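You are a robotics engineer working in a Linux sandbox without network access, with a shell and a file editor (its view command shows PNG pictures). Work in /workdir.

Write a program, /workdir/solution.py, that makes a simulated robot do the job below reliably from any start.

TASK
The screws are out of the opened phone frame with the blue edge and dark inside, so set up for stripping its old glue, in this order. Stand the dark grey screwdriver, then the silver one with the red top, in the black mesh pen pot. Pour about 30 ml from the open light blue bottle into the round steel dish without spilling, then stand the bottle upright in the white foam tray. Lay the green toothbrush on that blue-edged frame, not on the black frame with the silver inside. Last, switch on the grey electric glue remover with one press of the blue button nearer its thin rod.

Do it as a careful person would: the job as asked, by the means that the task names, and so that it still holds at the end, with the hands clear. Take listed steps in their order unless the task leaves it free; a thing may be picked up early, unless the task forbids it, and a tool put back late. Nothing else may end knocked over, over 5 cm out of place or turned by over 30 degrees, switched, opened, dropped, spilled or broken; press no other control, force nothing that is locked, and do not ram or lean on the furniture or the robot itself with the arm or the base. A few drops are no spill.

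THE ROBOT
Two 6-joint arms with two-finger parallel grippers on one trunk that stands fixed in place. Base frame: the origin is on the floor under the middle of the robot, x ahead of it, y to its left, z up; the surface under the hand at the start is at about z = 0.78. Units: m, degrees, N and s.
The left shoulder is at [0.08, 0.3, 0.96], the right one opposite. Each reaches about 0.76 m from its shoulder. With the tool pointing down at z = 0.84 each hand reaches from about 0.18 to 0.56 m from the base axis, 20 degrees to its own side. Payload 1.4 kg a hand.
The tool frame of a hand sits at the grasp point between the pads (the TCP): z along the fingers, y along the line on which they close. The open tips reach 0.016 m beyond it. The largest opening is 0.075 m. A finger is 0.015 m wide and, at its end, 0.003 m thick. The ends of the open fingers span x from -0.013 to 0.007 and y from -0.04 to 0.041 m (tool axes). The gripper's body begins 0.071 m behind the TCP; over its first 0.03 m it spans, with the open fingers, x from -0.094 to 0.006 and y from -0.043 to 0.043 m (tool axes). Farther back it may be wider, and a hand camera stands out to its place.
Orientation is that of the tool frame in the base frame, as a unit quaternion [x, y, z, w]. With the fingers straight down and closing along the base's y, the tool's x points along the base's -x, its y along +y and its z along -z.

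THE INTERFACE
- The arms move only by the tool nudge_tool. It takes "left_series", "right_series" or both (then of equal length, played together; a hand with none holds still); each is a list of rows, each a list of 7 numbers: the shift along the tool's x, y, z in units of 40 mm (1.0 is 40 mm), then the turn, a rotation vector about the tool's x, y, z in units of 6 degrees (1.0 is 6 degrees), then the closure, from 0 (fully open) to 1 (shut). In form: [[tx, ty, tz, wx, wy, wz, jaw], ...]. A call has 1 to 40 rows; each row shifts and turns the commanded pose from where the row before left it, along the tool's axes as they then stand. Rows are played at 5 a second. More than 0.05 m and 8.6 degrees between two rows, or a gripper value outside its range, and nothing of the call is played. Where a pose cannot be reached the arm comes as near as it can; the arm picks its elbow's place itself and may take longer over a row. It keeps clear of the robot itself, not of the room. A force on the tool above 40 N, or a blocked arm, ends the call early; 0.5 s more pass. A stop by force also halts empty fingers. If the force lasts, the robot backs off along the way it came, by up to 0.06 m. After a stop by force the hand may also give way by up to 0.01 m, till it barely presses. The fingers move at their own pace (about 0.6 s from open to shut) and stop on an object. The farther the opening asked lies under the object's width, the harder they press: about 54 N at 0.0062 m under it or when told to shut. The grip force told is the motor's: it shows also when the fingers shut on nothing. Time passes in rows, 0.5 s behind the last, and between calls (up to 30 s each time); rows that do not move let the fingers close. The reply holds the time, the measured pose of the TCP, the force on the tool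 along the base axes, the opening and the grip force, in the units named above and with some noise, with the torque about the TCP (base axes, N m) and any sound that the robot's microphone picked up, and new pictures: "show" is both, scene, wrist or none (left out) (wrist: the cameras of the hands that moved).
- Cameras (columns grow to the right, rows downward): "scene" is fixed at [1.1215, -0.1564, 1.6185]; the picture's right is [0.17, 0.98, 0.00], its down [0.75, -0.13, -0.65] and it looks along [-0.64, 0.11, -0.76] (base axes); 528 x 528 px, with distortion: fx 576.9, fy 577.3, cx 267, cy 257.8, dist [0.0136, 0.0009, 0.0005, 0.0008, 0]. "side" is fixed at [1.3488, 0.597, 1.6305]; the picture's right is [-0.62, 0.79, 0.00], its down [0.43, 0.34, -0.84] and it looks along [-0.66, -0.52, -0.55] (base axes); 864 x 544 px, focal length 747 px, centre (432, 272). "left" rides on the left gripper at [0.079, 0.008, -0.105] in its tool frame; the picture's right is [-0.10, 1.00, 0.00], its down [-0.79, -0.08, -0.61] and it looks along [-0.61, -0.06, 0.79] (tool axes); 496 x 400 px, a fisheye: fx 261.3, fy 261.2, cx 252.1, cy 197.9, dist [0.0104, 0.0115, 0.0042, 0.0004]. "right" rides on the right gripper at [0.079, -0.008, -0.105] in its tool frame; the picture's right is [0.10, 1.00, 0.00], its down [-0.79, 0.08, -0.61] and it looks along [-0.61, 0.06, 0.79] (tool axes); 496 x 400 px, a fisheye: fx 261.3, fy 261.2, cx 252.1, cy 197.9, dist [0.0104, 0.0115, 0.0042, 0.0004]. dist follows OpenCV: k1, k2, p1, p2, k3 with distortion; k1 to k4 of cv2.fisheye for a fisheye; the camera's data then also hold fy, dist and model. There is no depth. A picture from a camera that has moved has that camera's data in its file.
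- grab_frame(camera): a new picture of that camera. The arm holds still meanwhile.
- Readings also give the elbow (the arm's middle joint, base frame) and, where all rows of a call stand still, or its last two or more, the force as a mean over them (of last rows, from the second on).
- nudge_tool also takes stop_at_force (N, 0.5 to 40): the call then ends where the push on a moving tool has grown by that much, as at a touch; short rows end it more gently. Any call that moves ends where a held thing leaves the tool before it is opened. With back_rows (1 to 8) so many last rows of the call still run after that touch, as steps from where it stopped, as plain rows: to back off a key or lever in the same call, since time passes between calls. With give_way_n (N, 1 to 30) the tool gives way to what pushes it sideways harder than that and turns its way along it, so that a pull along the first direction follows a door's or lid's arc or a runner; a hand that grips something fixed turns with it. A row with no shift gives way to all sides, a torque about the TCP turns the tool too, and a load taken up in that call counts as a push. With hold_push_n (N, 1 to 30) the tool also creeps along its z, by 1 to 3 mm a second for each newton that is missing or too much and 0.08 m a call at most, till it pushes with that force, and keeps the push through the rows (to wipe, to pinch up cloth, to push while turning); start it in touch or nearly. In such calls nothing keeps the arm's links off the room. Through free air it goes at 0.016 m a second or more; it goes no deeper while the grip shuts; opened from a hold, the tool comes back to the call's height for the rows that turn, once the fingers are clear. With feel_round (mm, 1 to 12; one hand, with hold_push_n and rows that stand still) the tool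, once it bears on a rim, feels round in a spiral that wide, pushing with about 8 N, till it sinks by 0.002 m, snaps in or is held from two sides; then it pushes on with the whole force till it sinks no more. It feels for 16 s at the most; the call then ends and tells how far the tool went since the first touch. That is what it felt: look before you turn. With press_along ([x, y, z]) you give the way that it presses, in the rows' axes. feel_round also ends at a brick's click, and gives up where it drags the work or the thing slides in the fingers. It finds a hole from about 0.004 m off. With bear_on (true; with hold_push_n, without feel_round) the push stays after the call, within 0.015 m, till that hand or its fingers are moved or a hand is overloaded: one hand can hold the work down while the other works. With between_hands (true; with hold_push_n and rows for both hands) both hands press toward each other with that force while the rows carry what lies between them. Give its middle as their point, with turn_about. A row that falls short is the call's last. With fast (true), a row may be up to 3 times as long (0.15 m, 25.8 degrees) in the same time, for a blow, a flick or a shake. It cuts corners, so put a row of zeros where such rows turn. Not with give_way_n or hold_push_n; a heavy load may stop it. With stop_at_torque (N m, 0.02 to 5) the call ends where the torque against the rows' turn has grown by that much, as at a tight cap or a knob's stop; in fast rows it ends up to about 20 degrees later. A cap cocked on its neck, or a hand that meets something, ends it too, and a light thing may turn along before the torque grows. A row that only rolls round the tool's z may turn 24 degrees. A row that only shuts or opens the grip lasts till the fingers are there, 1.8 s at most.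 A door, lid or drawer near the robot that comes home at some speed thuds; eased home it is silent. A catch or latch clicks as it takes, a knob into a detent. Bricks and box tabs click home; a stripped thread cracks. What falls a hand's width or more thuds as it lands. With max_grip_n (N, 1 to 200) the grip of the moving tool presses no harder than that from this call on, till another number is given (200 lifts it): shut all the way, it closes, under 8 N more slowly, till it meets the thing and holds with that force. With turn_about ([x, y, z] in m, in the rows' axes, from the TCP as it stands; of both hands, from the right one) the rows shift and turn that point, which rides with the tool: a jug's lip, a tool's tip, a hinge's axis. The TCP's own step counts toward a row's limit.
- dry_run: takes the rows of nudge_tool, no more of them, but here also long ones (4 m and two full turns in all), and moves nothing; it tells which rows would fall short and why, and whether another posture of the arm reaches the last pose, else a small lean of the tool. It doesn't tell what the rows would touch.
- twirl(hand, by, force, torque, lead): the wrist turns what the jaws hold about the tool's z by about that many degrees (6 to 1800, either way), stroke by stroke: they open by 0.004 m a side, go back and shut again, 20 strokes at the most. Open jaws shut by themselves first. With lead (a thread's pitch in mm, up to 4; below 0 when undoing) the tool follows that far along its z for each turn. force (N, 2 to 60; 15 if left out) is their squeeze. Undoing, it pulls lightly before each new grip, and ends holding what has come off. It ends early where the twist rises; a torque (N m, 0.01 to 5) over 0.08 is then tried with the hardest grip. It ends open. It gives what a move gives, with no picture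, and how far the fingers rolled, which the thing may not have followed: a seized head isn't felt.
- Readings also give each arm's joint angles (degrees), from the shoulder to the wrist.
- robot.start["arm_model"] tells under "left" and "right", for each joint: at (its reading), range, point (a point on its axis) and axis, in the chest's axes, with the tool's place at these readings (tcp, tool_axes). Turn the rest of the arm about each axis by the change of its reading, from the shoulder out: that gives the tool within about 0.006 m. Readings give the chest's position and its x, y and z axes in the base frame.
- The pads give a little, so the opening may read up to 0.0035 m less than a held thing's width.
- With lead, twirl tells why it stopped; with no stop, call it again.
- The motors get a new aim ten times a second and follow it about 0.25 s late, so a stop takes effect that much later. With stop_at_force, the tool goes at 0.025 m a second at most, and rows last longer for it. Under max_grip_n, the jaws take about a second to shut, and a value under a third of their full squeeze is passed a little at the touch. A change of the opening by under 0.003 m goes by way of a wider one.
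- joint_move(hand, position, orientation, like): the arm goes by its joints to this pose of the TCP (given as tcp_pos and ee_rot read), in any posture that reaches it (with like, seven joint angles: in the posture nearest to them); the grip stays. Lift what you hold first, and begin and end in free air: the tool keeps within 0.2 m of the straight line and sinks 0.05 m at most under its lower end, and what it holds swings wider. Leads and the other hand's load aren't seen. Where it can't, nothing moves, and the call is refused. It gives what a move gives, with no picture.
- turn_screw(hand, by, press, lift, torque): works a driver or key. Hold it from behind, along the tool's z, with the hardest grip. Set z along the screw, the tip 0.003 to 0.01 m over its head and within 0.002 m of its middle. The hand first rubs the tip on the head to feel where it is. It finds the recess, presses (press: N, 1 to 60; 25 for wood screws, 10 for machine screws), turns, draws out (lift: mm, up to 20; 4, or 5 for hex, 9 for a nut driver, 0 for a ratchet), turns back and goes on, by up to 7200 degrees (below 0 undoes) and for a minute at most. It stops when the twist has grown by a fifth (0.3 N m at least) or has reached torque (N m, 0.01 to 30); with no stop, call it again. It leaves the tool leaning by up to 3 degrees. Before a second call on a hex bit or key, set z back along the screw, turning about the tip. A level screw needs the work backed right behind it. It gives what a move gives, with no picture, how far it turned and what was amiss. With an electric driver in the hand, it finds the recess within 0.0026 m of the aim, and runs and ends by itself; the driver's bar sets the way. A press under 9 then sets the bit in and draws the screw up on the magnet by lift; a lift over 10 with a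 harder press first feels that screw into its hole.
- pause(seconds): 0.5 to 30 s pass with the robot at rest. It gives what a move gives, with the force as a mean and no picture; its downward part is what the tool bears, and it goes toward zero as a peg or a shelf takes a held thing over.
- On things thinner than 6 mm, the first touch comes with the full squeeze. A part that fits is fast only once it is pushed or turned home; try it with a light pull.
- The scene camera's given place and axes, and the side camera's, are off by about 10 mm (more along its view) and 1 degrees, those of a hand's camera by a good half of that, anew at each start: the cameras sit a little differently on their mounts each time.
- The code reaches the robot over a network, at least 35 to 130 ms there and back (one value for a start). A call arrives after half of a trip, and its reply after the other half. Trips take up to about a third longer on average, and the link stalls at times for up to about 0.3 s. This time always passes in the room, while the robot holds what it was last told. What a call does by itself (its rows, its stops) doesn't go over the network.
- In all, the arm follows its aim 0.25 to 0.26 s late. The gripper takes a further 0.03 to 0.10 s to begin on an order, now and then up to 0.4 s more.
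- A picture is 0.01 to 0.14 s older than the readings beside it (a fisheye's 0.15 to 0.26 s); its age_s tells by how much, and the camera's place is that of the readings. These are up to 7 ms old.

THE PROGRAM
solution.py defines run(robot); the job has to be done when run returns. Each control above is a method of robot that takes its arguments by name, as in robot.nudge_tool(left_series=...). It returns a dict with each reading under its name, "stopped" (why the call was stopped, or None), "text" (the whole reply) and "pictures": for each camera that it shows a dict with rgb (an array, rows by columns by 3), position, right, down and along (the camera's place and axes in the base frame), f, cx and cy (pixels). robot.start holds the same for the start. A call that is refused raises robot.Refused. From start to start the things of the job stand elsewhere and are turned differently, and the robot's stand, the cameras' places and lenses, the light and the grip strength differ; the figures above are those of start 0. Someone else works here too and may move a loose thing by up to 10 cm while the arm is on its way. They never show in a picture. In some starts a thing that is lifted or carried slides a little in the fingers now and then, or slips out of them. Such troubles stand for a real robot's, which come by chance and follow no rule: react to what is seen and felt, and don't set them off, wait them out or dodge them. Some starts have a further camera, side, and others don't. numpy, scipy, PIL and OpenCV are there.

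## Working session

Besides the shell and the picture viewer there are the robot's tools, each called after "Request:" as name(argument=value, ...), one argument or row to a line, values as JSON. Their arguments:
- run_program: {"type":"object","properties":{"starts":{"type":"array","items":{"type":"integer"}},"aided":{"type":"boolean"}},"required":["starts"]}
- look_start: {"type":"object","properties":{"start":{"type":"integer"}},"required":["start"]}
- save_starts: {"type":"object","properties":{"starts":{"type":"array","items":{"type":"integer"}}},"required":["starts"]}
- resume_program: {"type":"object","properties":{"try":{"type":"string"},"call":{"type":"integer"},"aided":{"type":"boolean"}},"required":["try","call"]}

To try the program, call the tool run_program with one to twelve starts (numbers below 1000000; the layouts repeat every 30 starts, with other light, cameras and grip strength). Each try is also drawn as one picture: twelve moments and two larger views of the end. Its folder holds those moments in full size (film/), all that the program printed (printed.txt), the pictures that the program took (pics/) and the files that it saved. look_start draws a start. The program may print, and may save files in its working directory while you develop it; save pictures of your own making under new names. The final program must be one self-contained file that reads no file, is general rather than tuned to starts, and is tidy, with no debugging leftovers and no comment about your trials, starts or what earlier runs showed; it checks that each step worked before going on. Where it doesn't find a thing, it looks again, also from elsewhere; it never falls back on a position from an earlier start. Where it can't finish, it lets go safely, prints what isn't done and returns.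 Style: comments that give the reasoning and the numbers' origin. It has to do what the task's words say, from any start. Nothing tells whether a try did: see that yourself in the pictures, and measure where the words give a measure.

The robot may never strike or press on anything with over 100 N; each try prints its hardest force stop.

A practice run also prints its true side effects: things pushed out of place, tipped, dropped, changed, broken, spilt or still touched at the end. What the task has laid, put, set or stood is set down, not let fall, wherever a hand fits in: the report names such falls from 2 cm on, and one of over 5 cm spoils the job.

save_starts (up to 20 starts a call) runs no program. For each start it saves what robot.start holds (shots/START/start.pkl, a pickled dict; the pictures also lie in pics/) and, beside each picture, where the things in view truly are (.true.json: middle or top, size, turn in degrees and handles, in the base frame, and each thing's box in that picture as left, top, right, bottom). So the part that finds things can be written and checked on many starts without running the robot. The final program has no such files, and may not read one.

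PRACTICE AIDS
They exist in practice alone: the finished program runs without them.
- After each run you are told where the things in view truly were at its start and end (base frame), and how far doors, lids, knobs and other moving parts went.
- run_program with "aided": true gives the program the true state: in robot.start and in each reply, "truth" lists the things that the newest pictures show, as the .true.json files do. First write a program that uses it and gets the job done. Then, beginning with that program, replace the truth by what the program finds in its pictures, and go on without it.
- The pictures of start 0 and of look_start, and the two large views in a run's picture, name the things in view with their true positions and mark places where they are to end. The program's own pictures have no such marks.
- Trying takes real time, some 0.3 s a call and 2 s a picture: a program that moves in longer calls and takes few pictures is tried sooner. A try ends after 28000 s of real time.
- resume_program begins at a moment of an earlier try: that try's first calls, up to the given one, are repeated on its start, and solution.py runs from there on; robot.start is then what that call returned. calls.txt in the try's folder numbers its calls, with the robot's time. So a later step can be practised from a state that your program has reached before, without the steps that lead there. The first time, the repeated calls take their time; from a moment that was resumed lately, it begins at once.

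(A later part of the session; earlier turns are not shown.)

```bash
cd /workdir && cat src/c_motion.py
```

```text
# ---------------------------------------------------------------------------
# What the arms must keep clear of
# ---------------------------------------------------------------------------

def balls(points, radius):
    """Rows of x, y, z and radius: the form in which all moving shapes are checked."""
    points = np.asarray(points, float)
    return np.concatenate([points, np.broadcast_to(radius, points.shape[:-1])[..., None]], -1)


def carried(frame, shape):
    """A shape of balls given in a frame, in the base frame."""
    return balls(apply(frame, shape[..., :3]), shape[..., 3])


def gap_between(a, b):
    """The least gap between two shapes (or stacks of shapes) of balls."""
    apart = np.linalg.norm(a[..., :, None, :3] - b[..., None, :, :3], axis=-1)
    return (apart - a[..., :, None, 3] - b[..., None, :, 3]).min((-1, -2))


def gap_to_tube(shape, centre, radius, height, wall):
    """The least gap to an upright tube on the bench; a wall thicker than the radius makes it solid."""
    off = np.linalg.norm(shape[..., :2] - centre[:2], axis=-1)
    aside = np.maximum(off - radius, radius - wall - off)
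    above = shape[..., 2] - BENCH - height
    outside = np.hypot(np.maximum(aside, 0), np.maximum(above, 0))
    return (outside + np.minimum(np.maximum(aside, above), 0) - shape[..., 3]).min(-1)


def soft_least(terms):
    """Close to the least of the terms, but it also gains a little from each of the others."""
    return np.where(terms.min(0) > 0, (np.maximum(terms, 1e-6) ** -4).sum(0) ** -0.25, terms.min(0))


class Room:
    """A cautious height map of the bench, plus the tall things of the job as exact shapes."""

    CELL = 0.008
    FLAT, TALLEST = 0.025, 0.26   # phones and tools lying down; a spray can

    def __init__(self):
        self.xs, self.ys = np.arange(-0.1, 1.0, self.CELL), np.arange(-0.95, 0.95, self.CELL)
        self.zs = np.arange(0, self.TALLEST + 0.1, self.CELL)
        # name -> centre, radius, height, wall; the first is the post in the middle of the beam
        self.tubes = {"post": (np.zeros(2), 0.05, 1.0, 0.05)}
        self.shapes = {}   # name -> balls
        self.set_heights(np.full((len(self.xs), len(self.ys)), self.TALLEST))

    def carve(self, views):
        """Wherever a camera sees the bench or its mat through a point, that point is free."""
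        levels = self.zs[self.zs < self.TALLEST]
        grid = plan_grid(self.xs, self.ys, BENCH)
        hull, votes = np.full(grid.shape[:2], self.TALLEST), np.zeros(grid.shape[:2], int)
        for view in views:
            ground = cv2.erode(view.shows(GROUND), np.ones((3, 3)))
            free = np.array([view.sample(ground, grid + z * UP) > 0.9 for z in levels])
            hull = np.minimum(hull, np.where(free.any(0), levels[free.argmax(0)], self.TALLEST))
            votes += free[0]
        # Beside the bench no bench is seen either, but nothing stands there.
        top = np.zeros(votes.shape, np.uint8)
        seen = cv2.erode((votes >= 2).astype(np.uint8), np.ones((3, 3)))
        cv2.fillConvexPoly(top, cv2.convexHull(cv2.findNonZero(seen)), 1)
        hull = ndimage.grey_opening(hull * top, 3)
        # Over a flat thing the carving leaves a tent, which rises no steeper than the cameras look
        # down. Only what is steeper or higher than that counts as tall.
        inward = ndimage.distance_transform_edt(hull > 0, sampling=self.CELL)
        tall = ndimage.binary_dilation(hull > np.minimum(0.045 + inward, 0.12), iterations=5)
        self.set_heights(np.where(tall, hull, np.minimum(hull, self.FLAT)))

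    def set_heights(self, heights):
        self.heights = heights
        solid = self.zs <= heights[..., None]
        self.distance = ndimage.distance_transform_edt(~solid, sampling=self.CELL).astype(np.float32)

    def note_tube(self, name, centre, radius, height, wall):
        """Keep an exact shape for this thing, in place of its coarse outline in the height map."""
        self.tubes[name] = centre, radius, height, wall
        self.flatten(centre, radius + 0.03, self.TALLEST)

    def flatten(self, centre, radius, highest):
        """Round a point, take all that the height map shows up to this height for flat."""
        wrong = ((np.hypot(self.xs[:, None] - centre[0], self.ys - centre[1]) < radius)
                 & (self.heights > self.FLAT) & (self.heights <= highest))
        if wrong.any():
            self.set_heights(np.where(wrong, self.FLAT, self.heights))

    @contextmanager
    def wary(self):
        """Meanwhile the pot and the bottle count as 10 cm wider all round, since someone may have moved them."""
        tubes, top = self.tubes, 0.135   # as high as the longer screwdriver in the pot
        self.tubes = {name: (tube[0], tube[1] + 0.1, top, 1.0) if 0.05 < tube[2] < top else tube
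                      for name, tube in tubes.items()}
        try:
            yield
        finally:
            self.tubes = tubes

    def gap(self, shape, skip=(), over=0.0):
        """The least gap of a shape to the room; the height map counts only from `over` upward."""
        cells = (shape[..., :3] - [self.xs[0], self.ys[0], BENCH - over]) / self.CELL
        distance = ndimage.map_coordinates(self.distance, np.moveaxis(cells, -1, 0), order=1, mode="nearest")
        gaps = [(distance - shape[..., 3]).min(-1)]
        gaps += [gap_to_tube(shape, *tube) for name, tube in self.tubes.items() if name not in skip]
        gaps += [gap_between(shape, other) for name, other in self.shapes.items() if name not in skip]
        return np.min(gaps, 0)


# ---------------------------------------------------------------------------
# One arm: its moves are planned in true poses and sent in the poses that it reads
# ---------------------------------------------------------------------------

# The gripper's body, its motors, and the camera on its stalk (tool frame).
HAND = np.vstack([balls(np.stack(combinations([-0.082, -0.044, -0.006], [-0.032, 0, 0.032], -0.08), 1), 0.017),
                  [[-0.044, 0, -0.115, 0.035], [-0.044, 0, -0.165, 0.04], [-0.085, 0, -0.105, 0.02],
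                   [0.035, 0, -0.118, 0.012], [0.083, 0, -0.112, 0.026]]])
# Two corners of the beam that carries the arms, with the berth that the robot gives it (by dry runs).
BEAM = np.array([[-0.17, -0.45, 0.6], [0.175, 0.45, 0.875]])
NOTHING = np.zeros((0, 4))
# Paces, as metres and degrees in a row.
STEADY, LOADED, GENTLE, CREEP = (0.04, 8.0), (0.025, 5.0), (0.012, 3.0), (0.006, 1.5)
SAFE_TILT = np.radians(56)   # the bottle's narrow neck keeps even a full load in up to about 70 degrees


class Arm:
    def __init__(self, robot, side, survey, room):
        self.robot, self.side, self.survey, self.room = robot, side, survey, room
        self.chain, self.reply = survey.chains[side], robot.start
        self.other = None
        self.aim = self.told             # the commanded pose, which the rows add up from
        self.opening = self.width        # the commanded opening
        self.random = np.random.default_rng(0)
        self.carry(None)

    def carry(self, thing, hold=np.eye(4)):
        """Note what the hand holds, and that thing's pose in the tool frame."""
        self.thing, self.hold = thing, hold
        self.load = carried(hold, thing.shape) if thing else NOTHING

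    # -- readings

    @property
    def told(self):
        return pose(Rotation.from_quat(self.reply[self.side + "_ee_rot"]).as_matrix(),
                    self.reply[self.side + "_tcp_pos"])

    @property
    def tool(self):
        return self.survey.correct(self.side, self.told)

    @property
    def q(self):
        return np.radians(self.reply[self.side + "_joint angles"])[Chain.JOINTS] + self.survey.offsets[self.side]

    @property
    def width(self):
        return self.reply[self.side + "_grip_width"]

    def look(self):
        """A picture from this hand, once it is at rest (the pictures are up to 0.26 s old)."""
        self.send([self.aim], show="wrist")
        picture = self.reply["pictures"][self.side]
        view = self.survey.place(View(self.side, picture, self.told, self.width))
        return view.hide(np.vstack([carried(self.tool, self.load), self.other.bulk()]))

    def bulk(self):
        """Balls that cover the whole arm and its load."""
        fingers = balls(np.vstack([finger_points(self.width, sign, 6) for sign in (-1, 1)]), 0.008)
        return np.vstack([self.limbs(self.q), carried(self.tool, np.vstack([HAND, fingers, self.load]))])

    # -- checks on postures; q may be a whole stack of them

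    def slack(self, q):
        """How far (radians) the joints stay from their ends and from the postures where they jump."""
        told = q - self.survey.offsets[self.side]
        low = self.chain.limits[:, 0].copy()
        low[2] = np.radians(25)   # the arm is fully stretched at 14 degrees
        ends = np.minimum(told - low, self.chain.limits[:, 1] - told).min(-1)
        return np.nan_to_num(np.minimum(ends, 5 * (self.chain.outreach(told) - 0.04)), nan=-1)

    def limbs(self, q):
        """Balls along the upper arm and the forearm, and for the wrist's motor."""
        points, _ = self.chain.joints(q)
        wrist = apply(self.chain.forward(q), self.chain.wrist[None])[..., 0, :]
        part = np.linspace(0, 1, 5)[:, None]
        runs = [points[..., k, None, :] * (1 - part) + points[..., k + 1, None, :] * part for k in (1, 2)]
        return balls(np.concatenate([*runs, (wrist + 1.7 * (points[..., 4, :] - wrist))[..., None, :]], -2), 0.04)

    def gaps(self, q, opening=None, load=None, skip=(), working=False):
        """The least gaps of the arm, the hand, and the fingers with the load; below 0 where the robot would balk.

        When `working`, the fingers and the load may come down among flat things (up to 4 cm).
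        """
        tool, limbs = self.chain.forward(q), self.limbs(q)
        opening, load = self.width if opening is None else opening, self.load if load is None else load
        fingers = balls(np.vstack([finger_points(opening, sign, 10) for sign in (-1, 1)]), 0.0)
        hand, slim = carried(tool, HAND), np.concatenate([carried(tool, fingers), carried(tool, load)], -2)
        whole = np.concatenate([hand, slim[..., ::7, :], limbs[..., -1:, :]], -2)
        to_beam = np.linalg.norm(whole[..., :3] - np.clip(whole[..., :3], *BEAM), axis=-1) - whole[..., 3]
        own = np.min([to_beam.min(-1), gap_between(whole, limbs[..., :4, :]) - 0.02,
                      gap_between(whole[..., len(HAND) - 1:-1, :], limbs[..., 4:9, :]) - 0.015], 0)
        others = np.vstack([self.other.limbs(self.other.q), carried(self.other.tool, HAND[-5:]),
                            carried(self.other.tool, np.array([[0, 0, -0.02, 0.05]]))])
        arm = np.minimum(self.room.gap(limbs[..., 4:, :]),
                         gap_between(np.concatenate([whole, limbs[..., 4:, :]], -2), others) - 0.02)
        return np.array([np.where(own > 0, arm, np.minimum(arm, own)), self.room.gap(hand),
                         self.room.gap(slim, skip, 0.04 if working else 0.0)])

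    def gap(self, q, opening=None):
        """The least gap of all; below 0 also where an open bottle in the hand would lean too far."""
        gap = self.gaps(q, opening).min(0)
        if self.thing and self.thing.spills:
            margin = (self.chain.forward(q) @ self.hold)[..., 2, 2] - np.cos(SAFE_TILT)
            gap = np.where(margin > 0, gap, np.minimum(gap, 0.2 * margin))
        return gap

    def merit(self, legs):
        """How good each of many plans is: 0 is barely possible and 1 is comfortable.

        A leg is: tool poses (plans, steps, 4, 4), the opening, the load, and the things to be touched.
        """
        postures = [self.chain.backward(leg[0]) for leg in legs]
        slack = np.min([self.slack(q).min(-1) for q in postures], 0)
        merit = slack - 10
        possible = np.flatnonzero(slack > 0.03)[:500]
        for part in (possible[i:i + 100] for i in range(0, len(possible), 100)):
            terms = [slack[None, part] / 0.2]
            for q, (_, opening, load, skip) in zip(postures, legs):
                gaps = self.gaps(q[part], opening, load if load.ndim == 2 else load[part, None], skip, True)
                terms.append(np.maximum(gaps.min(-1), -0.1) / [[0.03], [0.02], [0.014]])
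            merit[part] = soft_least(np.vstack(terms))
        return merit

    # -- moves

    def rows(self, aims):
        """The rows that lead from the present commanded pose through these."""
        steps = inverse(np.array([self.aim, *aims[:-1]])) @ np.array(aims)
        closure = np.full(len(steps), np.clip(1 - self.opening / FULL_OPEN, 0, 1))
        return {self.side + "_series": np.c_[steps[:, :3, 3] / 0.04, np.degrees(rotvec(steps)) / 6, closure].tolist()}

    def send(self, aims, **options):
        """Play one row for each of these commanded poses."""
        for i in range(0, len(aims), 40):
            self.reply = self.robot.nudge_tool(**self.rows(aims[i:i + 40]), **options)
            self.aim = aims[i:i + 40][-1]
            trouble = self.reply["stopped"] or next((key for key in self.reply if "out of reach" in key), None)
            # The soft joints trail by up to 13 mm and 2.2 degrees. More means that the robot has
            # held the arm back to keep it clear of itself, which it does without a word.
            if not alike(self.told, self.aim, 0.024, 0.065):
                trouble = trouble or "held back"
            if trouble:
                self.regain_aim()
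                raise Setback(f"the {self.side} arm did not finish its move ({trouble})")

    def regain_aim(self):
        """After a stop the commanded pose is unknown; a move to where the hand is sets it anew."""
        self.aim = self.told
        try:
            self.reply = self.robot.joint_move(
                hand=self.side, position=list(self.reply[self.side + "_tcp_pos"]),
                orientation=list(self.reply[self.side + "_ee_rot"]), like=list(self.reply[self.side + "_joint angles"]))
        except self.robot.Refused:
            pass

    def aims(self, postures, pace):
        """Commanded poses through these true postures, in steps no longer than the pace."""
        told = np.vstack([self.chain.backward(self.aim), postures - self.survey.offsets[self.side]])
        told[0] = np.where(np.isnan(told[0]), told[1], told[0])
        dense = np.vstack([np.linspace(a, b, 2 + int(abs(b - a).max() / 0.02))[1:] for a, b in zip(told, told[1:])])
        dense = np.vstack([told[0], dense])
        tools = self.chain.forward(dense)
        steps = inverse(tools[:-1]) @ tools[1:]
        effort = np.max([np.linalg.norm(steps[:, :3, 3], axis=1) / pace[0],
                         np.degrees(np.linalg.norm(rotvec(steps), axis=1)) / pace[1],
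                         np.degrees(abs(np.diff(dense, axis=0)).max(1)) / (1.5 * pace[1])], 0)
        effort = np.r_[0, np.cumsum(effort + 1e-9)]
        marks = np.linspace(0, effort[-1], int(np.ceil(effort[-1])) + 1)[1:]
        return self.chain.forward(np.stack([np.interp(marks, effort, joint) for joint in dense.T], 1))

    def drive(self, postures, pace=STEADY, **options):
        self.send(self.aims(postures, pace), **options)

    def allowed(self, postures):
        """Whether the robot's own check against meeting itself passes this path."""
        aims = self.aims(postures, STEADY)
        aims = aims[np.unique(np.linspace(0, len(aims) - 1, 40).astype(int))]
        return not any("fall short" in key for key in self.robot.dry_run(**self.rows(aims)))

    def line(self, goal, pace=STEADY, **options):
        """Go straight to a true pose."""
        start = self.tool
        postures = self.chain.backward(np.array([blend(start, goal, part) for part in np.linspace(0, 1, 9)[1:]]))
        if self.slack(postures[-1]) < -0.02 or np.isnan(postures).any():
            raise Setback(f"the {self.side} arm cannot follow its path")
        self.drive(postures, pace, **options)

    def settle(self, goal, within=0.001):
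        """The soft joints stop some millimetres short; aim beyond the goal until the hand is there."""
        wanted, offsets = self.chain.backward(goal), self.survey.offsets[self.side]
        for _ in range(5):
            aim = self.chain.backward(self.aim) + 0.85 * (wanted - self.chain.backward(self.tool))
            # Friction and sag make up 13 mm and 2.2 degrees at most; a longer lead would be pressing on something.
            if apart(self.tool, goal) < within or not alike(*self.chain.forward(np.array([aim, wanted - offsets])), 0.016, 0.05):
                break
            self.drive([aim + offsets], GENTLE)
        return apart(self.tool, goal)

    def travel(self, goal):
        """Go to a true pose by a path of postures that keeps clear of everything."""
        start, end = self.q, self.chain.backward(goal)
        if self.slack(end) < 0:
            raise Setback(f"the {self.side} arm cannot reach its goal")
        ends = self.gap(np.array([start, end]))

        def berth(a, b):
            """The least gap on an edge; leaving and arriving at a tight spot does not count."""
            run = np.linspace(a, b, 3 + int(abs(b - a).max() / 0.04))
            gaps, tools = self.gap(run), self.chain.forward(run)
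            excused = np.min([ends[k] - 0.004 + 0.15 * apart(tools, tool) for k, tool in enumerate((self.tool, goal))], 0)
            return gaps[gaps < excused].min(initial=1) if self.slack(run[1:]).min() > -0.02 else -1

        # A roadmap of postures: above and behind both ends, then ever more scattered ones.
        nodes = [self.chain.backward(shift(z=rise) @ tool @ shift(z=-back)) for tool in (self.tool, goal)
                 for rise, back in ((0.05, 0), (0.11, 0), (0.04, 0.05))]
        nodes, berths = [start, end] + [q for q in nodes if self.slack(q) > 0], {}
        for wanted, scatter in zip(np.geomspace(0.03, 0.01, 14), np.linspace(0.1, 0.45, 14)):
            lengths = abs(np.array(nodes)[:, None] - nodes).max(-1) + 0.1
            while True:   # edges are checked only once they lie on the shortest route
                for edge, gap in berths.items():
                    lengths[edge] *= gap >= wanted
                before = csgraph.dijkstra(lengths, indices=0, return_predecessors=True)[1]
                if before[1] < 0:
                    break
                route = [1]
                while route[0]:
                    route.insert(0, before[route[0]])
                unchecked = [edge for edge in zip(route, route[1:]) if edge not in berths]
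                if not unchecked:
                    return self.drive(np.array(nodes)[route[1:]], LOADED if self.thing else STEADY)
                berths[unchecked[-1]] = berth(*(nodes[k] for k in unchecked[-1]))
            more = start + self.random.random((80, 1)) * (end - start)
            more += scatter * self.random.normal([0, -0.7, 0, -0.4, 0, 0], 1, more.shape)
            more = more[self.slack(more) > 0.05]
            nodes += list(more[self.gap(more) > 0.035][:3])
        raise Setback(f"the {self.side} arm finds no clear path")

    def grip(self, opening, **options):
        self.opening = opening
        self.send([self.aim], **options)
```

```bash
cd /workdir && cat src/f_cell.py src/g_ways.py src/z_dev.py
```

```text
# ---------------------------------------------------------------------------
# Getting to know the bench
# ---------------------------------------------------------------------------

class Cell:
    """The robot at its bench: both arms, the calibration and the obstacles."""

    def __init__(self, robot):
        self.robot, self.room = robot, Room()
        self.survey = Survey({side: Chain(robot.start, side) for side in SIDES})
        self.arms = {side: Arm(robot, side, self.survey, self.room) for side in SIDES}
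        self.arms["left"].other, self.arms["right"].other = self.arms["right"], self.arms["left"]
        self.fixed = [camera for camera in ("scene", "side") if camera in robot.start["pictures"]]

    def overview(self):
        """New pictures from the fixed cameras."""
        return [self.survey.place(View(camera, self.robot.grab_frame(camera=camera)["pictures"][camera]))
                for camera in self.fixed]

    def rest_pose(self, arm):
        """High and drawn in, where the hand hides nothing and is clear of the tallest thing."""
        return shift(0.27, arm.chain.base[1], BENCH + 0.33) @ turn("y", -0.6) @ DOWN

    def park(self, arm):
        if np.linalg.norm((arm.tool - self.rest_pose(arm))[:3, 3]) > 0.03:
            arm.travel(self.rest_pose(arm))

    def rise(self, arm):
        """Leave the start posture. Nothing is known of the bench yet, so the way is upward."""
        rest, straight = arm.chain.backward(self.rest_pose(arm)), arm.chain.backward(shift(z=0.04) @ arm.tool)
        # A tightly folded arm has its camera against itself: it leans back as a whole and stretches its wrist.
        folded = arm.q + np.radians([[0, -12, 0, 0, 0, 0], [0, -12, 0, -15, 0, 0]])
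        for first in (straight[None], folded):
            # The elbow has to open before the wrist bends.
            path = np.vstack([first, np.r_[rest[:3], min(first[-1, 3], rest[3]), rest[4:]], rest])
            if not np.isnan(path).any() and arm.allowed(path):
                return arm.drive(path)
        self.park(arm)

    def look_round(self, arm, count):
        """Take pictures of the bench from postures as unlike each other as possible."""
        survey = self.survey
        mine = [view for view in survey.views if view.camera == arm.side]
        tried = [np.nan_to_num(arm.chain.backward(view.tool)) for view in mine]
        size = 2500
        tools = (shift(*arm.chain.base[:2]) @ turn("z", arm.random.uniform(-1.3, 1.3, size))
                 @ shift(x=arm.random.uniform(0.25, 0.55, size), z=BENCH + arm.random.uniform(0.14, 0.36, size))
                 @ turn("y", -arm.random.uniform(-0.1, 0.7, size)) @ turn("x", arm.random.uniform(-0.45, 0.45, size))
                 @ DOWN @ turn("z", arm.random.uniform(-1.6, 1.6, size)))
        q = arm.chain.backward(tools)
        good = arm.slack(q) > 0.12
        good[good] = arm.gap(q[good], FULL_OPEN) > 0.035
        tools, q = tools[good], q[good]
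        # How many of the marks near this arm each picture would show, within 0.45 m and 45 degrees.
        marks = survey.marks[np.linalg.norm(survey.marks - arm.chain.base, axis=1) < 0.72]
        lines = apply(inverse(tools @ inverse(mine[0].tool) @ mine[0].frame), marks)
        far = np.linalg.norm(lines, axis=-1)
        shown = ((far < 0.45) & (lines[..., 2] > 0.7 * far) & (lines[..., 1] < 0)).sum(1)
        good = shown >= np.percentile(shown, 60)
        tools, q, chosen = tools[good], q[good], []
        for _ in range(count):
            unlike = np.linalg.norm((q[:, None] - np.array(tried)) * [1.3, 1.3, 1, 1, 1.3, 0.7], axis=-1).min(1)
            chosen.append(unlike.argmax())
            tried.append(q[chosen[-1]])
        arm.opening, views = FULL_OPEN, []
        while chosen:
            nearest = min(chosen, key=lambda k: abs(q[k] - arm.q).max())
            chosen.remove(nearest)
            arm.travel(tools[nearest])
            views.append(survey.add(arm.look()))
        return views

    def get_bearings(self):
        """Calibrate the cameras and the arms, and map the obstacles."""
        pictures = self.robot.start["pictures"]
        for arm in self.arms.values():
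            self.rise(arm)
        for view in self.overview():
            self.survey.add(view)
        for side, arm in self.arms.items():
            told = pose(Rotation.from_quat(self.robot.start[side + "_ee_rot"]).as_matrix(),
                        self.robot.start[side + "_tcp_pos"])
            self.survey.add(View(side, pictures[side], told, self.robot.start[side + "_grip_width"]))
        for side, arm in self.arms.items():
            self.look_round(arm, 4)             # above everything that could stand there
            self.room.carve(self.survey.views)
            self.look_round(arm, 3)             # lower, now that the obstacles are known
            self.survey.find_tips([view for view in self.survey.views if view.camera == side][1:])
            self.park(arm)
        self.room.carve(self.survey.views)

    def watch(self):
        """New pictures from the fixed cameras, without what the arms hide."""
        bulk = np.vstack([arm.bulk() for arm in self.arms.values()])
        return [view.hide(bulk) for view in self.overview()]

    def viewpoint(self, arms, point, slant, leeway=1.1, far=0.19, avoid=()):
        """An arm and its pose for a close view of a point: `slant` off the vertical, unlike those in `avoid`."""
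        options = []
        for size, reach in ((1500, (1, 1.6)), (20000, (1, 1.6)), (20000, (1.4, 2.0)), (20000, (1.9, 2.6))):
            for arm in arms:
                draw = arm.random.uniform
                slants = draw(max(slant - leeway, 0), min(slant + leeway, 1.1), size * (12 if arm.thing else 1))[:60000]
                swing, roll = draw(-np.pi, np.pi, (2, len(slants)))
                ray, away = turn("z", swing) @ turn("y", slants), far * draw(*reach, len(slants))
                # The point is to lie in the picture's upper half, clear of the fingers and beside any load.
                beside = draw(0.45, 0.6, len(slants)) * np.sign(draw(-1, 1, len(slants))) * bool(arm.thing)
                tools = (pose(position=point) @ ray @ shift(z=away) @ turn("z", roll)
                         @ DOWN @ turn("x", beside) @ turn("y", 0.36) @ shift(-0.079, 0, 0.105))
                q = arm.chain.backward(tools)
                cost = (abs(slants - slant) + 4 * away + 0.1 * abs(q - arm.q).max(1) + 0.3 * bool(arm.thing)
                        + 6 * np.max([0 * away] + [ray[:, :3, 2] @ unit(view.eye - point) - 0.8 for view in avoid], 0))
                good = np.flatnonzero(arm.slack(q) > 0.08)
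                if arm.thing and arm.thing.spills:
                    good = good[(tools[good] @ arm.hold)[:, 2, 2] > np.cos(SAFE_TILT)]
                good = good[np.argsort(cost[good])[:600]]
                good = good[arm.gap(q[good], None if arm.thing else FULL_OPEN) > 0.03] if len(good) else good
                options += [(cost[k], arm, tools[k]) for k in good[:1]]
            if options:
                return min(options, key=lambda option: option[0])[1:]
        raise Setback("no hand can get a close view")

    def peek(self, point, slant=0.0, **options):
        """A close picture of a point, by whichever hand has the better view."""
        with self.room.wary():
            low = [arm for arm in self.arms.values() if arm.gap(arm.q) < 0.01]
        for arm in low:
            self.park(arm)
        with self.room.wary():
            arm, tool = self.viewpoint(self.arms.values(), point, slant, **options)
            self.park(arm.other)
            if not arm.thing:
                arm.opening = FULL_OPEN
            arm.travel(tool)
        return self.survey.tie(arm.look())


# ---------------------------------------------------------------------------
# Ways to grasp and to put down. Each is a function of a few free numbers, with their bounds.
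# ---------------------------------------------------------------------------

BOTTLE_LIP = np.array([0.009, 0, 0.12])
ENTRY_TILT = 50   # degrees; pouring begins and ends here, well before anything flows


def optimise(merit, bounds, random):
    """The numbers with the highest merit: one wide random search, then variations on the best."""
    low, high = np.array(bounds, float).T
    trials = random.uniform(low, high, (1000 * len(low), len(low)))
    for spread in np.geomspace(0.1, 0.012, 4 + len(low)):
        values = merit(trials.T)
        best = trials[np.argsort(-values)[:10]]
        if values.max() < -5:   # nothing is even within reach
            break
        trials = np.repeat(best, 20, 0) + spread * (high - low) * random.normal(size=(200, len(low)))
        leap = random.random(trials.shape) < 0.5 / len(low)
        trials = np.where(leap, random.uniform(low, high, trials.shape), np.clip(trials, low, high))
        trials[::20] = best
    return values.max(), best[0]


class Pinch:
    """Across a slim thing, with the hand tilted along it and the fingertips 1 mm over the bench."""

    def __init__(self, along, width, most_tilt):
        self.along, self.width, self.bounds = along, width, [(-min(most_tilt, 0.6), most_tilt), (0, 1)]

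    def tools(self, frame, tilt, flip):
        middle = (frame @ shift(x=self.along))[..., :3, 3]
        # Where the thing's axis crosses a finger's two edges, from the corner at the straight one.
        # The tip is 10 mm wide and the other edge slants by 0.59.
        up = middle[..., 2] - BENCH - 0.001 + 0.01 * np.minimum(np.sin(tilt), 0)
        ends = up * np.tan(tilt), (up - 0.01 * np.sin(tilt)) * np.tan(tilt - 0.59) - 0.01 * np.cos(tilt)
        return (pose(position=middle) @ turn("z", heading(frame) + np.pi * np.round(flip))
                @ shift(x=np.mean(ends, 0), z=-up) @ turn("y", -tilt) @ DOWN @ shift(x=-FINGER_EDGE, z=-TIP))

    def fingers(self, frame, views):
        """The opening and the sideways shift that fit between the thing and its neighbours."""
        half, edges = self.width / 2, []
        steps = half + np.arange(0.004, 0.024, 0.001)
        for sign in (-1, 1):
            points = apply(frame, plan_grid(self.along + np.array([-0.006, 0, 0.006]), sign * steps, 0))
            bare = np.max([view.sample(view.shows(GROUND), points).mean(0) for view in views], 0) > 0.5
            free = steps[np.argmin(np.r_[bare[:-1], False])]
            # The fingertip is 4 mm thick; it goes midway, but 3 to 9 mm from the thing.
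            edges.append(sign * np.clip((half + free - 0.004) / 2, half + 0.003, half + 0.009))
        return edges[1] - edges[0], np.mean(edges)


class Clasp:
    """Round the bottle's body, slanting down from any side.

    The grip is above its centre of mass, so that a slide can only make it tilt less.
    """

    width, bounds = 0.0365, [(-np.pi, np.pi), (0.8, 1.2), (0.06, 0.078)]

    def tools(self, frame, side, tilt, height):
        return (pose(position=frame[..., :3, 3]) @ turn("z", side) @ shift(z=height) @ turn("y", -tilt)
                @ DOWN @ shift(x=0.002, z=0.003))

    def fingers(self, frame, views):
        return FULL_OPEN, 0.0


# The screwdrivers are held at or just below their caps, so that their tips reach the pot's floor
# while the fingers are at its rim. To be turned round on the bench they are held in the middle.
GRASPS = {GREY_DRIVER: Pinch(-0.059, 0.0175, 0.75), SILVER_DRIVER: Pinch(0.026, 0.0094, 0.45),
          TOOTHBRUSH: Pinch(0.0, 0.015, 0.75), BOTTLE: Clasp()}
TURNING_GRASPS = {GREY_DRIVER: Pinch(0.005, 0.013, 0.6), SILVER_DRIVER: Pinch(0.05, 0.0094, 0.6)}


def standing(pot, model, direction, lean, spin, back, aside):
    """A screwdriver with its tip just over the pot's floor (4 mm thick), leaning toward `direction`."""
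    return (pose(position=pot[:3, 3]) @ turn("z", direction) @ shift(-back, aside, 0.006) @ turn("y", lean)
            @ turn("z", spin) @ turn("y", np.pi / 2) @ shift(x=-model.shape[-1, 0]))


def into_pot(pot, model):
    """Leaning a little, so that the hand stays outside the rim. The tip goes in midway, where it has most room."""
    def frames(*numbers):
        direction, lean, spin, back, aside = (np.asarray(number)[..., None] for number in numbers)
        rise = np.array([1, 0.25, 0])
        return shift(z=0.115 * rise) @ standing(pot, model, direction, lean, spin, back * (1 - rise), aside)
    aside = 0.0 if model is GREY_DRIVER else 0.022   # the second one goes beside the first
    return frames, [(-np.pi, np.pi), (0.2, 0.4), (-np.pi, np.pi), (0.005, 0.028), (-aside, aside)]


def onto_frame(frame):
    """Middle on middle and lengthwise, either way round; the frame's top is 11 mm over the bench."""
    def frames(flip, askew):
        laid = frame @ turn("z", np.pi * np.round(flip) + askew) @ shift(z=0.011 + 0.007)
        return laid[..., None, :, :] @ shift(z=np.array([0.04, 0]))
    return frames, [(0, 1), (-0.08, 0.08)]


def into_tray(tray):
    """Upright near the tray's middle; its floor is 4 mm over the bench."""
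    def frames(along, spin):
        return (tray @ shift(x=along, z=0.003) @ turn("z", spin))[..., None, :, :] @ shift(z=np.array([0.05, 0]))
    return frames, [(-0.025, 0.025), (-np.pi, np.pi)]


def onto_bench(places):
    """Down onto one of these resting poses."""
    def frames(number):
        return shift(z=np.array([0.05, 0])) @ places[np.asarray(number).astype(int)][..., None, :, :]
    return frames, [(0, len(places) - 0.01)]


def over_dish(dish):
    """Tilting about the lip, which stays 10 mm short of the dish's middle and as low as it can."""
    def frames(direction, spin, more_spin, height, tilts=(ENTRY_TILT, 65, 80, 96)):
        direction, spin, more_spin, height = (np.asarray(v)[..., None] for v in (direction, spin, more_spin, height))
        tilts = np.radians(tilts)
        # The foot stays 55 mm over the bench: the dish is 25 mm high and the arm may sag by 16 mm.
        lip = np.maximum(height, 0.055 + BOTTLE_LIP[2] * np.cos(tilts) + BOTTLE_LIP[0] * np.sin(tilts))
        return (pose(position=dish[:3, 3]) @ turn("z", direction) @ shift(x=-0.01, z=lip) @ turn("y", tilts)
                @ pose(position=-BOTTLE_LIP) @ turn("z", spin + more_spin * (tilts - 1.3)))
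    return frames, [(-np.pi, np.pi), (-np.pi, np.pi), (-0.6, 0.6), (0.066, 0.09)]


def stream_gap(tools, bottles):
    """How far the falling liquid stays beyond the fingers' tips or their slanted edges."""
    stream = apply(bottles, BOTTLE_LIP[None] * UP) - np.array([0.015, 0.035, 0.06])[:, None] * UP
    x, _, z = np.moveaxis(apply(inverse(tools), stream), -1, 0)
    return np.maximum(0.64 * z - 0.77 * x - 0.012, z - TIP).min((-1, -2))


def release_width(model):
    """How far the fingers open to let go: no wider than needed, as the pot's rim is close."""
    return 0.06 if model is BOTTLE else GRASPS[model].width + 0.012


def withdrawal(model, run):
    """The poses by which the open hand leaves, after it has put a thing down along `run`."""
    return run[..., (-1, 0), :, :] @ shift(z=-0.05 if model is BOTTLE else -0.015)


def carrying_merit(arm, model, hold, ways, numbers, before=()):
    """The merit of taking a thing along these ways; `hold` is its pose in the hand."""
    legs, load, terms = list(before), carried(hold, model.shape), []
    for frames, bounds in ways:
        things, numbers = frames(*numbers[:len(bounds)]), numbers[len(bounds):]
        run = things @ inverse(hold)[..., None, :, :]
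        legs.append((run, release_width(model), load, (model.name,)))
        if model.spills and things[0, -1, 2, 2] < 0.5:
            terms.append(stream_gap(run[:, 2:], things[:, 2:]) / 0.016)
        else:
            legs.append((withdrawal(model, run), release_width(model), NOTHING, (model.name,)))
    return soft_least(np.array([arm.merit(legs), *terms]))


def fetching_merit(arm, model, frame, tool, opening, ways, numbers):
    """The merit of grasping a thing at `frame` with the hand at `tool`, and then taking it along these ways."""
    taking = tool[:, None] @ shift(z=np.array([-0.06, 0])), opening, NOTHING, (model.name,)
    return carrying_merit(arm, model, inverse(tool) @ frame, ways, numbers, [taking])

import pickle, time, traceback, io, sys, glob
JOB=[];FIX=[np.eye(4)]
TRUE={'dark grey screwdriver':'grey precision screwdriver','silver screwdriver':'silver precision screwdriver','green toothbrush':'cleaning toothbrush','light blue bottle':'alcohol bottle','pen pot':'pen pot','steel dish':'steel screw dish','blue-edged phone frame':'blue phone frame','glue remover':'glue remover power button'}
CENTRE={'dark grey screwdriver':[-.0065,0,0],'silver screwdriver':[.0645,0,0],'green toothbrush':[0,0,0],'light blue bottle':[0,0,.061]}
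def tie(job):
    pairs=[(job.robot.truth[TRUE[m.name]]['centre'][:2],f[:2,3]) for m,f in job.places.items() if m in(POT,DISH,FRAME,REMOVER,BOTTLE,TOOTHBRUSH) and TRUE[m.name] in job.robot.truth]
    pairs=[p for p in pairs if np.linalg.norm(p[0]-p[1])<.035]
    if len(pairs)>2:
        a,b=np.array(pairs).swapaxes(0,1);A,B=(a-a.mean(0))@[1,1j],(b-b.mean(0))@[1,1j];R=turn('z',np.angle((B*A.conj()).sum()))
        FIX[0]=shift(*b.mean(0))@R@shift(*-a.mean(0));P('   [tie]',show(FIX[0]),(1000*(apply(FIX[0],np.c_[a,0*a[:,0]])[:,:2]-b)).round(0).tolist())
class Rec:
    def __init__(s,robot): s.robot=robot;s.start=robot.start;s.Refused=robot.Refused;s.log=[('start',{},robot.start)];s.truth={};s.held=np.zeros(4);s.base=0;s.see(robot.start)
    def see(s,r):
        T=[t for t in r.get('truth',None) or [] if 'centre' in t];names=[t['name'] for t in T]
        for t in T:
            if any(w in t['name'] for w in('band','swivel','pick','pin','phone screw','board','battery','leg','rod')) or t['name']=='phone': continue
            o=s.truth.setdefault(t['name'],t);held=None
            if JOB:
                for arm in JOB[0].arms.values():
                    if arm.thing and TRUE[arm.thing.name]==t['name']: held=arm
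            if held and held.side+'_tcp_pos' in r:
                tool=JOB[0].survey.correct(held.side,pose(Rotation.from_quat(r[held.side+'_ee_rot']).as_matrix(),r[held.side+'_tcp_pos']))
                th=tool@held.hold;c=apply(FIX[0],np.array([t['centre']]))[0];mid=CENTRE[held.thing.name]
                e=1000*(apply(inverse(tool),c[None])[0]-apply(held.hold,np.array([mid]))[0])
                tilt=np.degrees(np.arccos(th[2,2])) if held.thing is BOTTLE else np.degrees(np.arcsin(abs(th[2,0])))
                now=np.r_[e,t.get('tilt',0)-tilt]
                if abs(now-s.held).max()>2.5 or 'pictures' in r and r['pictures']: P('   [held]',s.base+len(s.log)-1,'err',e.round(0),'tilt',t.get('tilt'),'%.1f'%tilt,'w',r[held.side+'_grip_width']);s.held=now
                s.truth[t['name']]=t
            elif not held and np.linalg.norm(np.subtract(o['centre'],t['centre']))>.004:
                P('   [truth]',t['name'],o['centre'],'->',t['centre'],t.get('yaw'),t.get('tilt'),'call',s.base+len(s.log)-1);s.truth[t['name']]=t
    def __getattr__(s,n):
        def f(**k):
            r=getattr(s.robot,n)(**k);s.log.append((n,k,{a:b for a,b in r.items() if a not in('pictures','text')}));s.see(r)
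            if r.get('stopped') or any('sound' in key or 'heard' in key for key in r): P('   [call %d]'%(s.base+len(s.log)-1),r.get('stopped'),{key:v for key,v in r.items() if 'sound' in key or 'heard' in key})
            return r
        return f
    def save(s): pickle.dump(s.log,open('log.pkl','wb'))
np.set_printoptions(suppress=True,precision=3,linewidth=200)
F=open('out.txt','w');NV=[0];REC=[None]
def P(*a): print(*a,file=F,flush=True)
def show(a):
    if isinstance(a,Model): return a.name
    if isinstance(a,View):
        NV[0]+=1;cv2.imwrite('v%03d.png'%NV[0],a.lens['rgb'][...,::-1]);pickle.dump((a.camera,a.lens,a.told_tool,a.tool,a.frame,REC[0] and len(REC[0].log)-1),open('v%03d.pkl'%NV[0],'wb'));return '<v%03d %s>'%(NV[0],a.camera)
    if isinstance(a,list) and a and isinstance(a[0],View): return ' '.join(map(show,a))
    if isinstance(a,np.ndarray) and a.shape==(4,4): return '(%.1f %.1f %.1f |%.0f)'%(*(1000*a[:3,3]),np.degrees(heading(a)))
    if isinstance(a,(float,np.floating)): return '%.4f'%a
    return str(a)
import resource
RSS=lambda:resource.getrusage(resource.RUSAGE_SELF).ru_maxrss//1000
T0=time.time()
def note(*a): P('%4d %4.0f %4.0f'%(REC[0].base+len(REC[0].log)-1,time.process_time(),time.time()-T0) if REC[0] else '',*map(show,a))
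def _view(t):
    cam,lens,tt,tool,frame,wob,us=t;v=View(cam,lens);v.told_tool,v.tool,v.frame,v.wobble=tt,tool,frame,wob;v.usable=us.astype(np.float32);v.tones[...,3]=v.usable;return v
class Pk(pickle.Pickler):
    def persistent_id(s,o):
        if isinstance(o,Rec): return 'robot'
        if isinstance(o,Model): return [k for k,v in globals().items() if v is o][0]
        if (isinstance(o,type) or o is _view) and globals().get(o.__name__) is o and o.__module__==Rec.__module__: return o.__name__
    def reducer_override(s,o):
        if type(o) is View: return _view,((o.camera,o.lens,o.told_tool,o.tool,o.frame,o.wobble,o.usable.astype(np.uint8)),)
        return NotImplemented
def load(path,robot):
    class Un(pickle.Unpickler):
        def persistent_load(s,k): return robot if k=='robot' else globals()[k]
    n,job=Un(open(path,'rb')).load()
    if robot is not None: robot.base=n
    S=job.survey
    if not hasattr(S,'recent'): S.recent=[];S.sightings={(S.views[v],m):r for (v,m),r in S.sightings.items()}
    return job
def check(job,name):
    if name in '01': return
    if not JOB: JOB.append(job);tie(job)
    n=job.robot.base+len(job.robot.log)-1;Pk(open('ck_%s.pkl'%name,'wb')).dump((n,job));P('== checkpoint',name,'call',n,'rss',RSS())
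exp=run
def run(robot):
    robot=REC[0]=Rec(robot)
    try: exp(robot)
    except Exception: P(traceback.format_exc()); print('EXC')
    finally: P('== end rss',RSS());robot.save()
```

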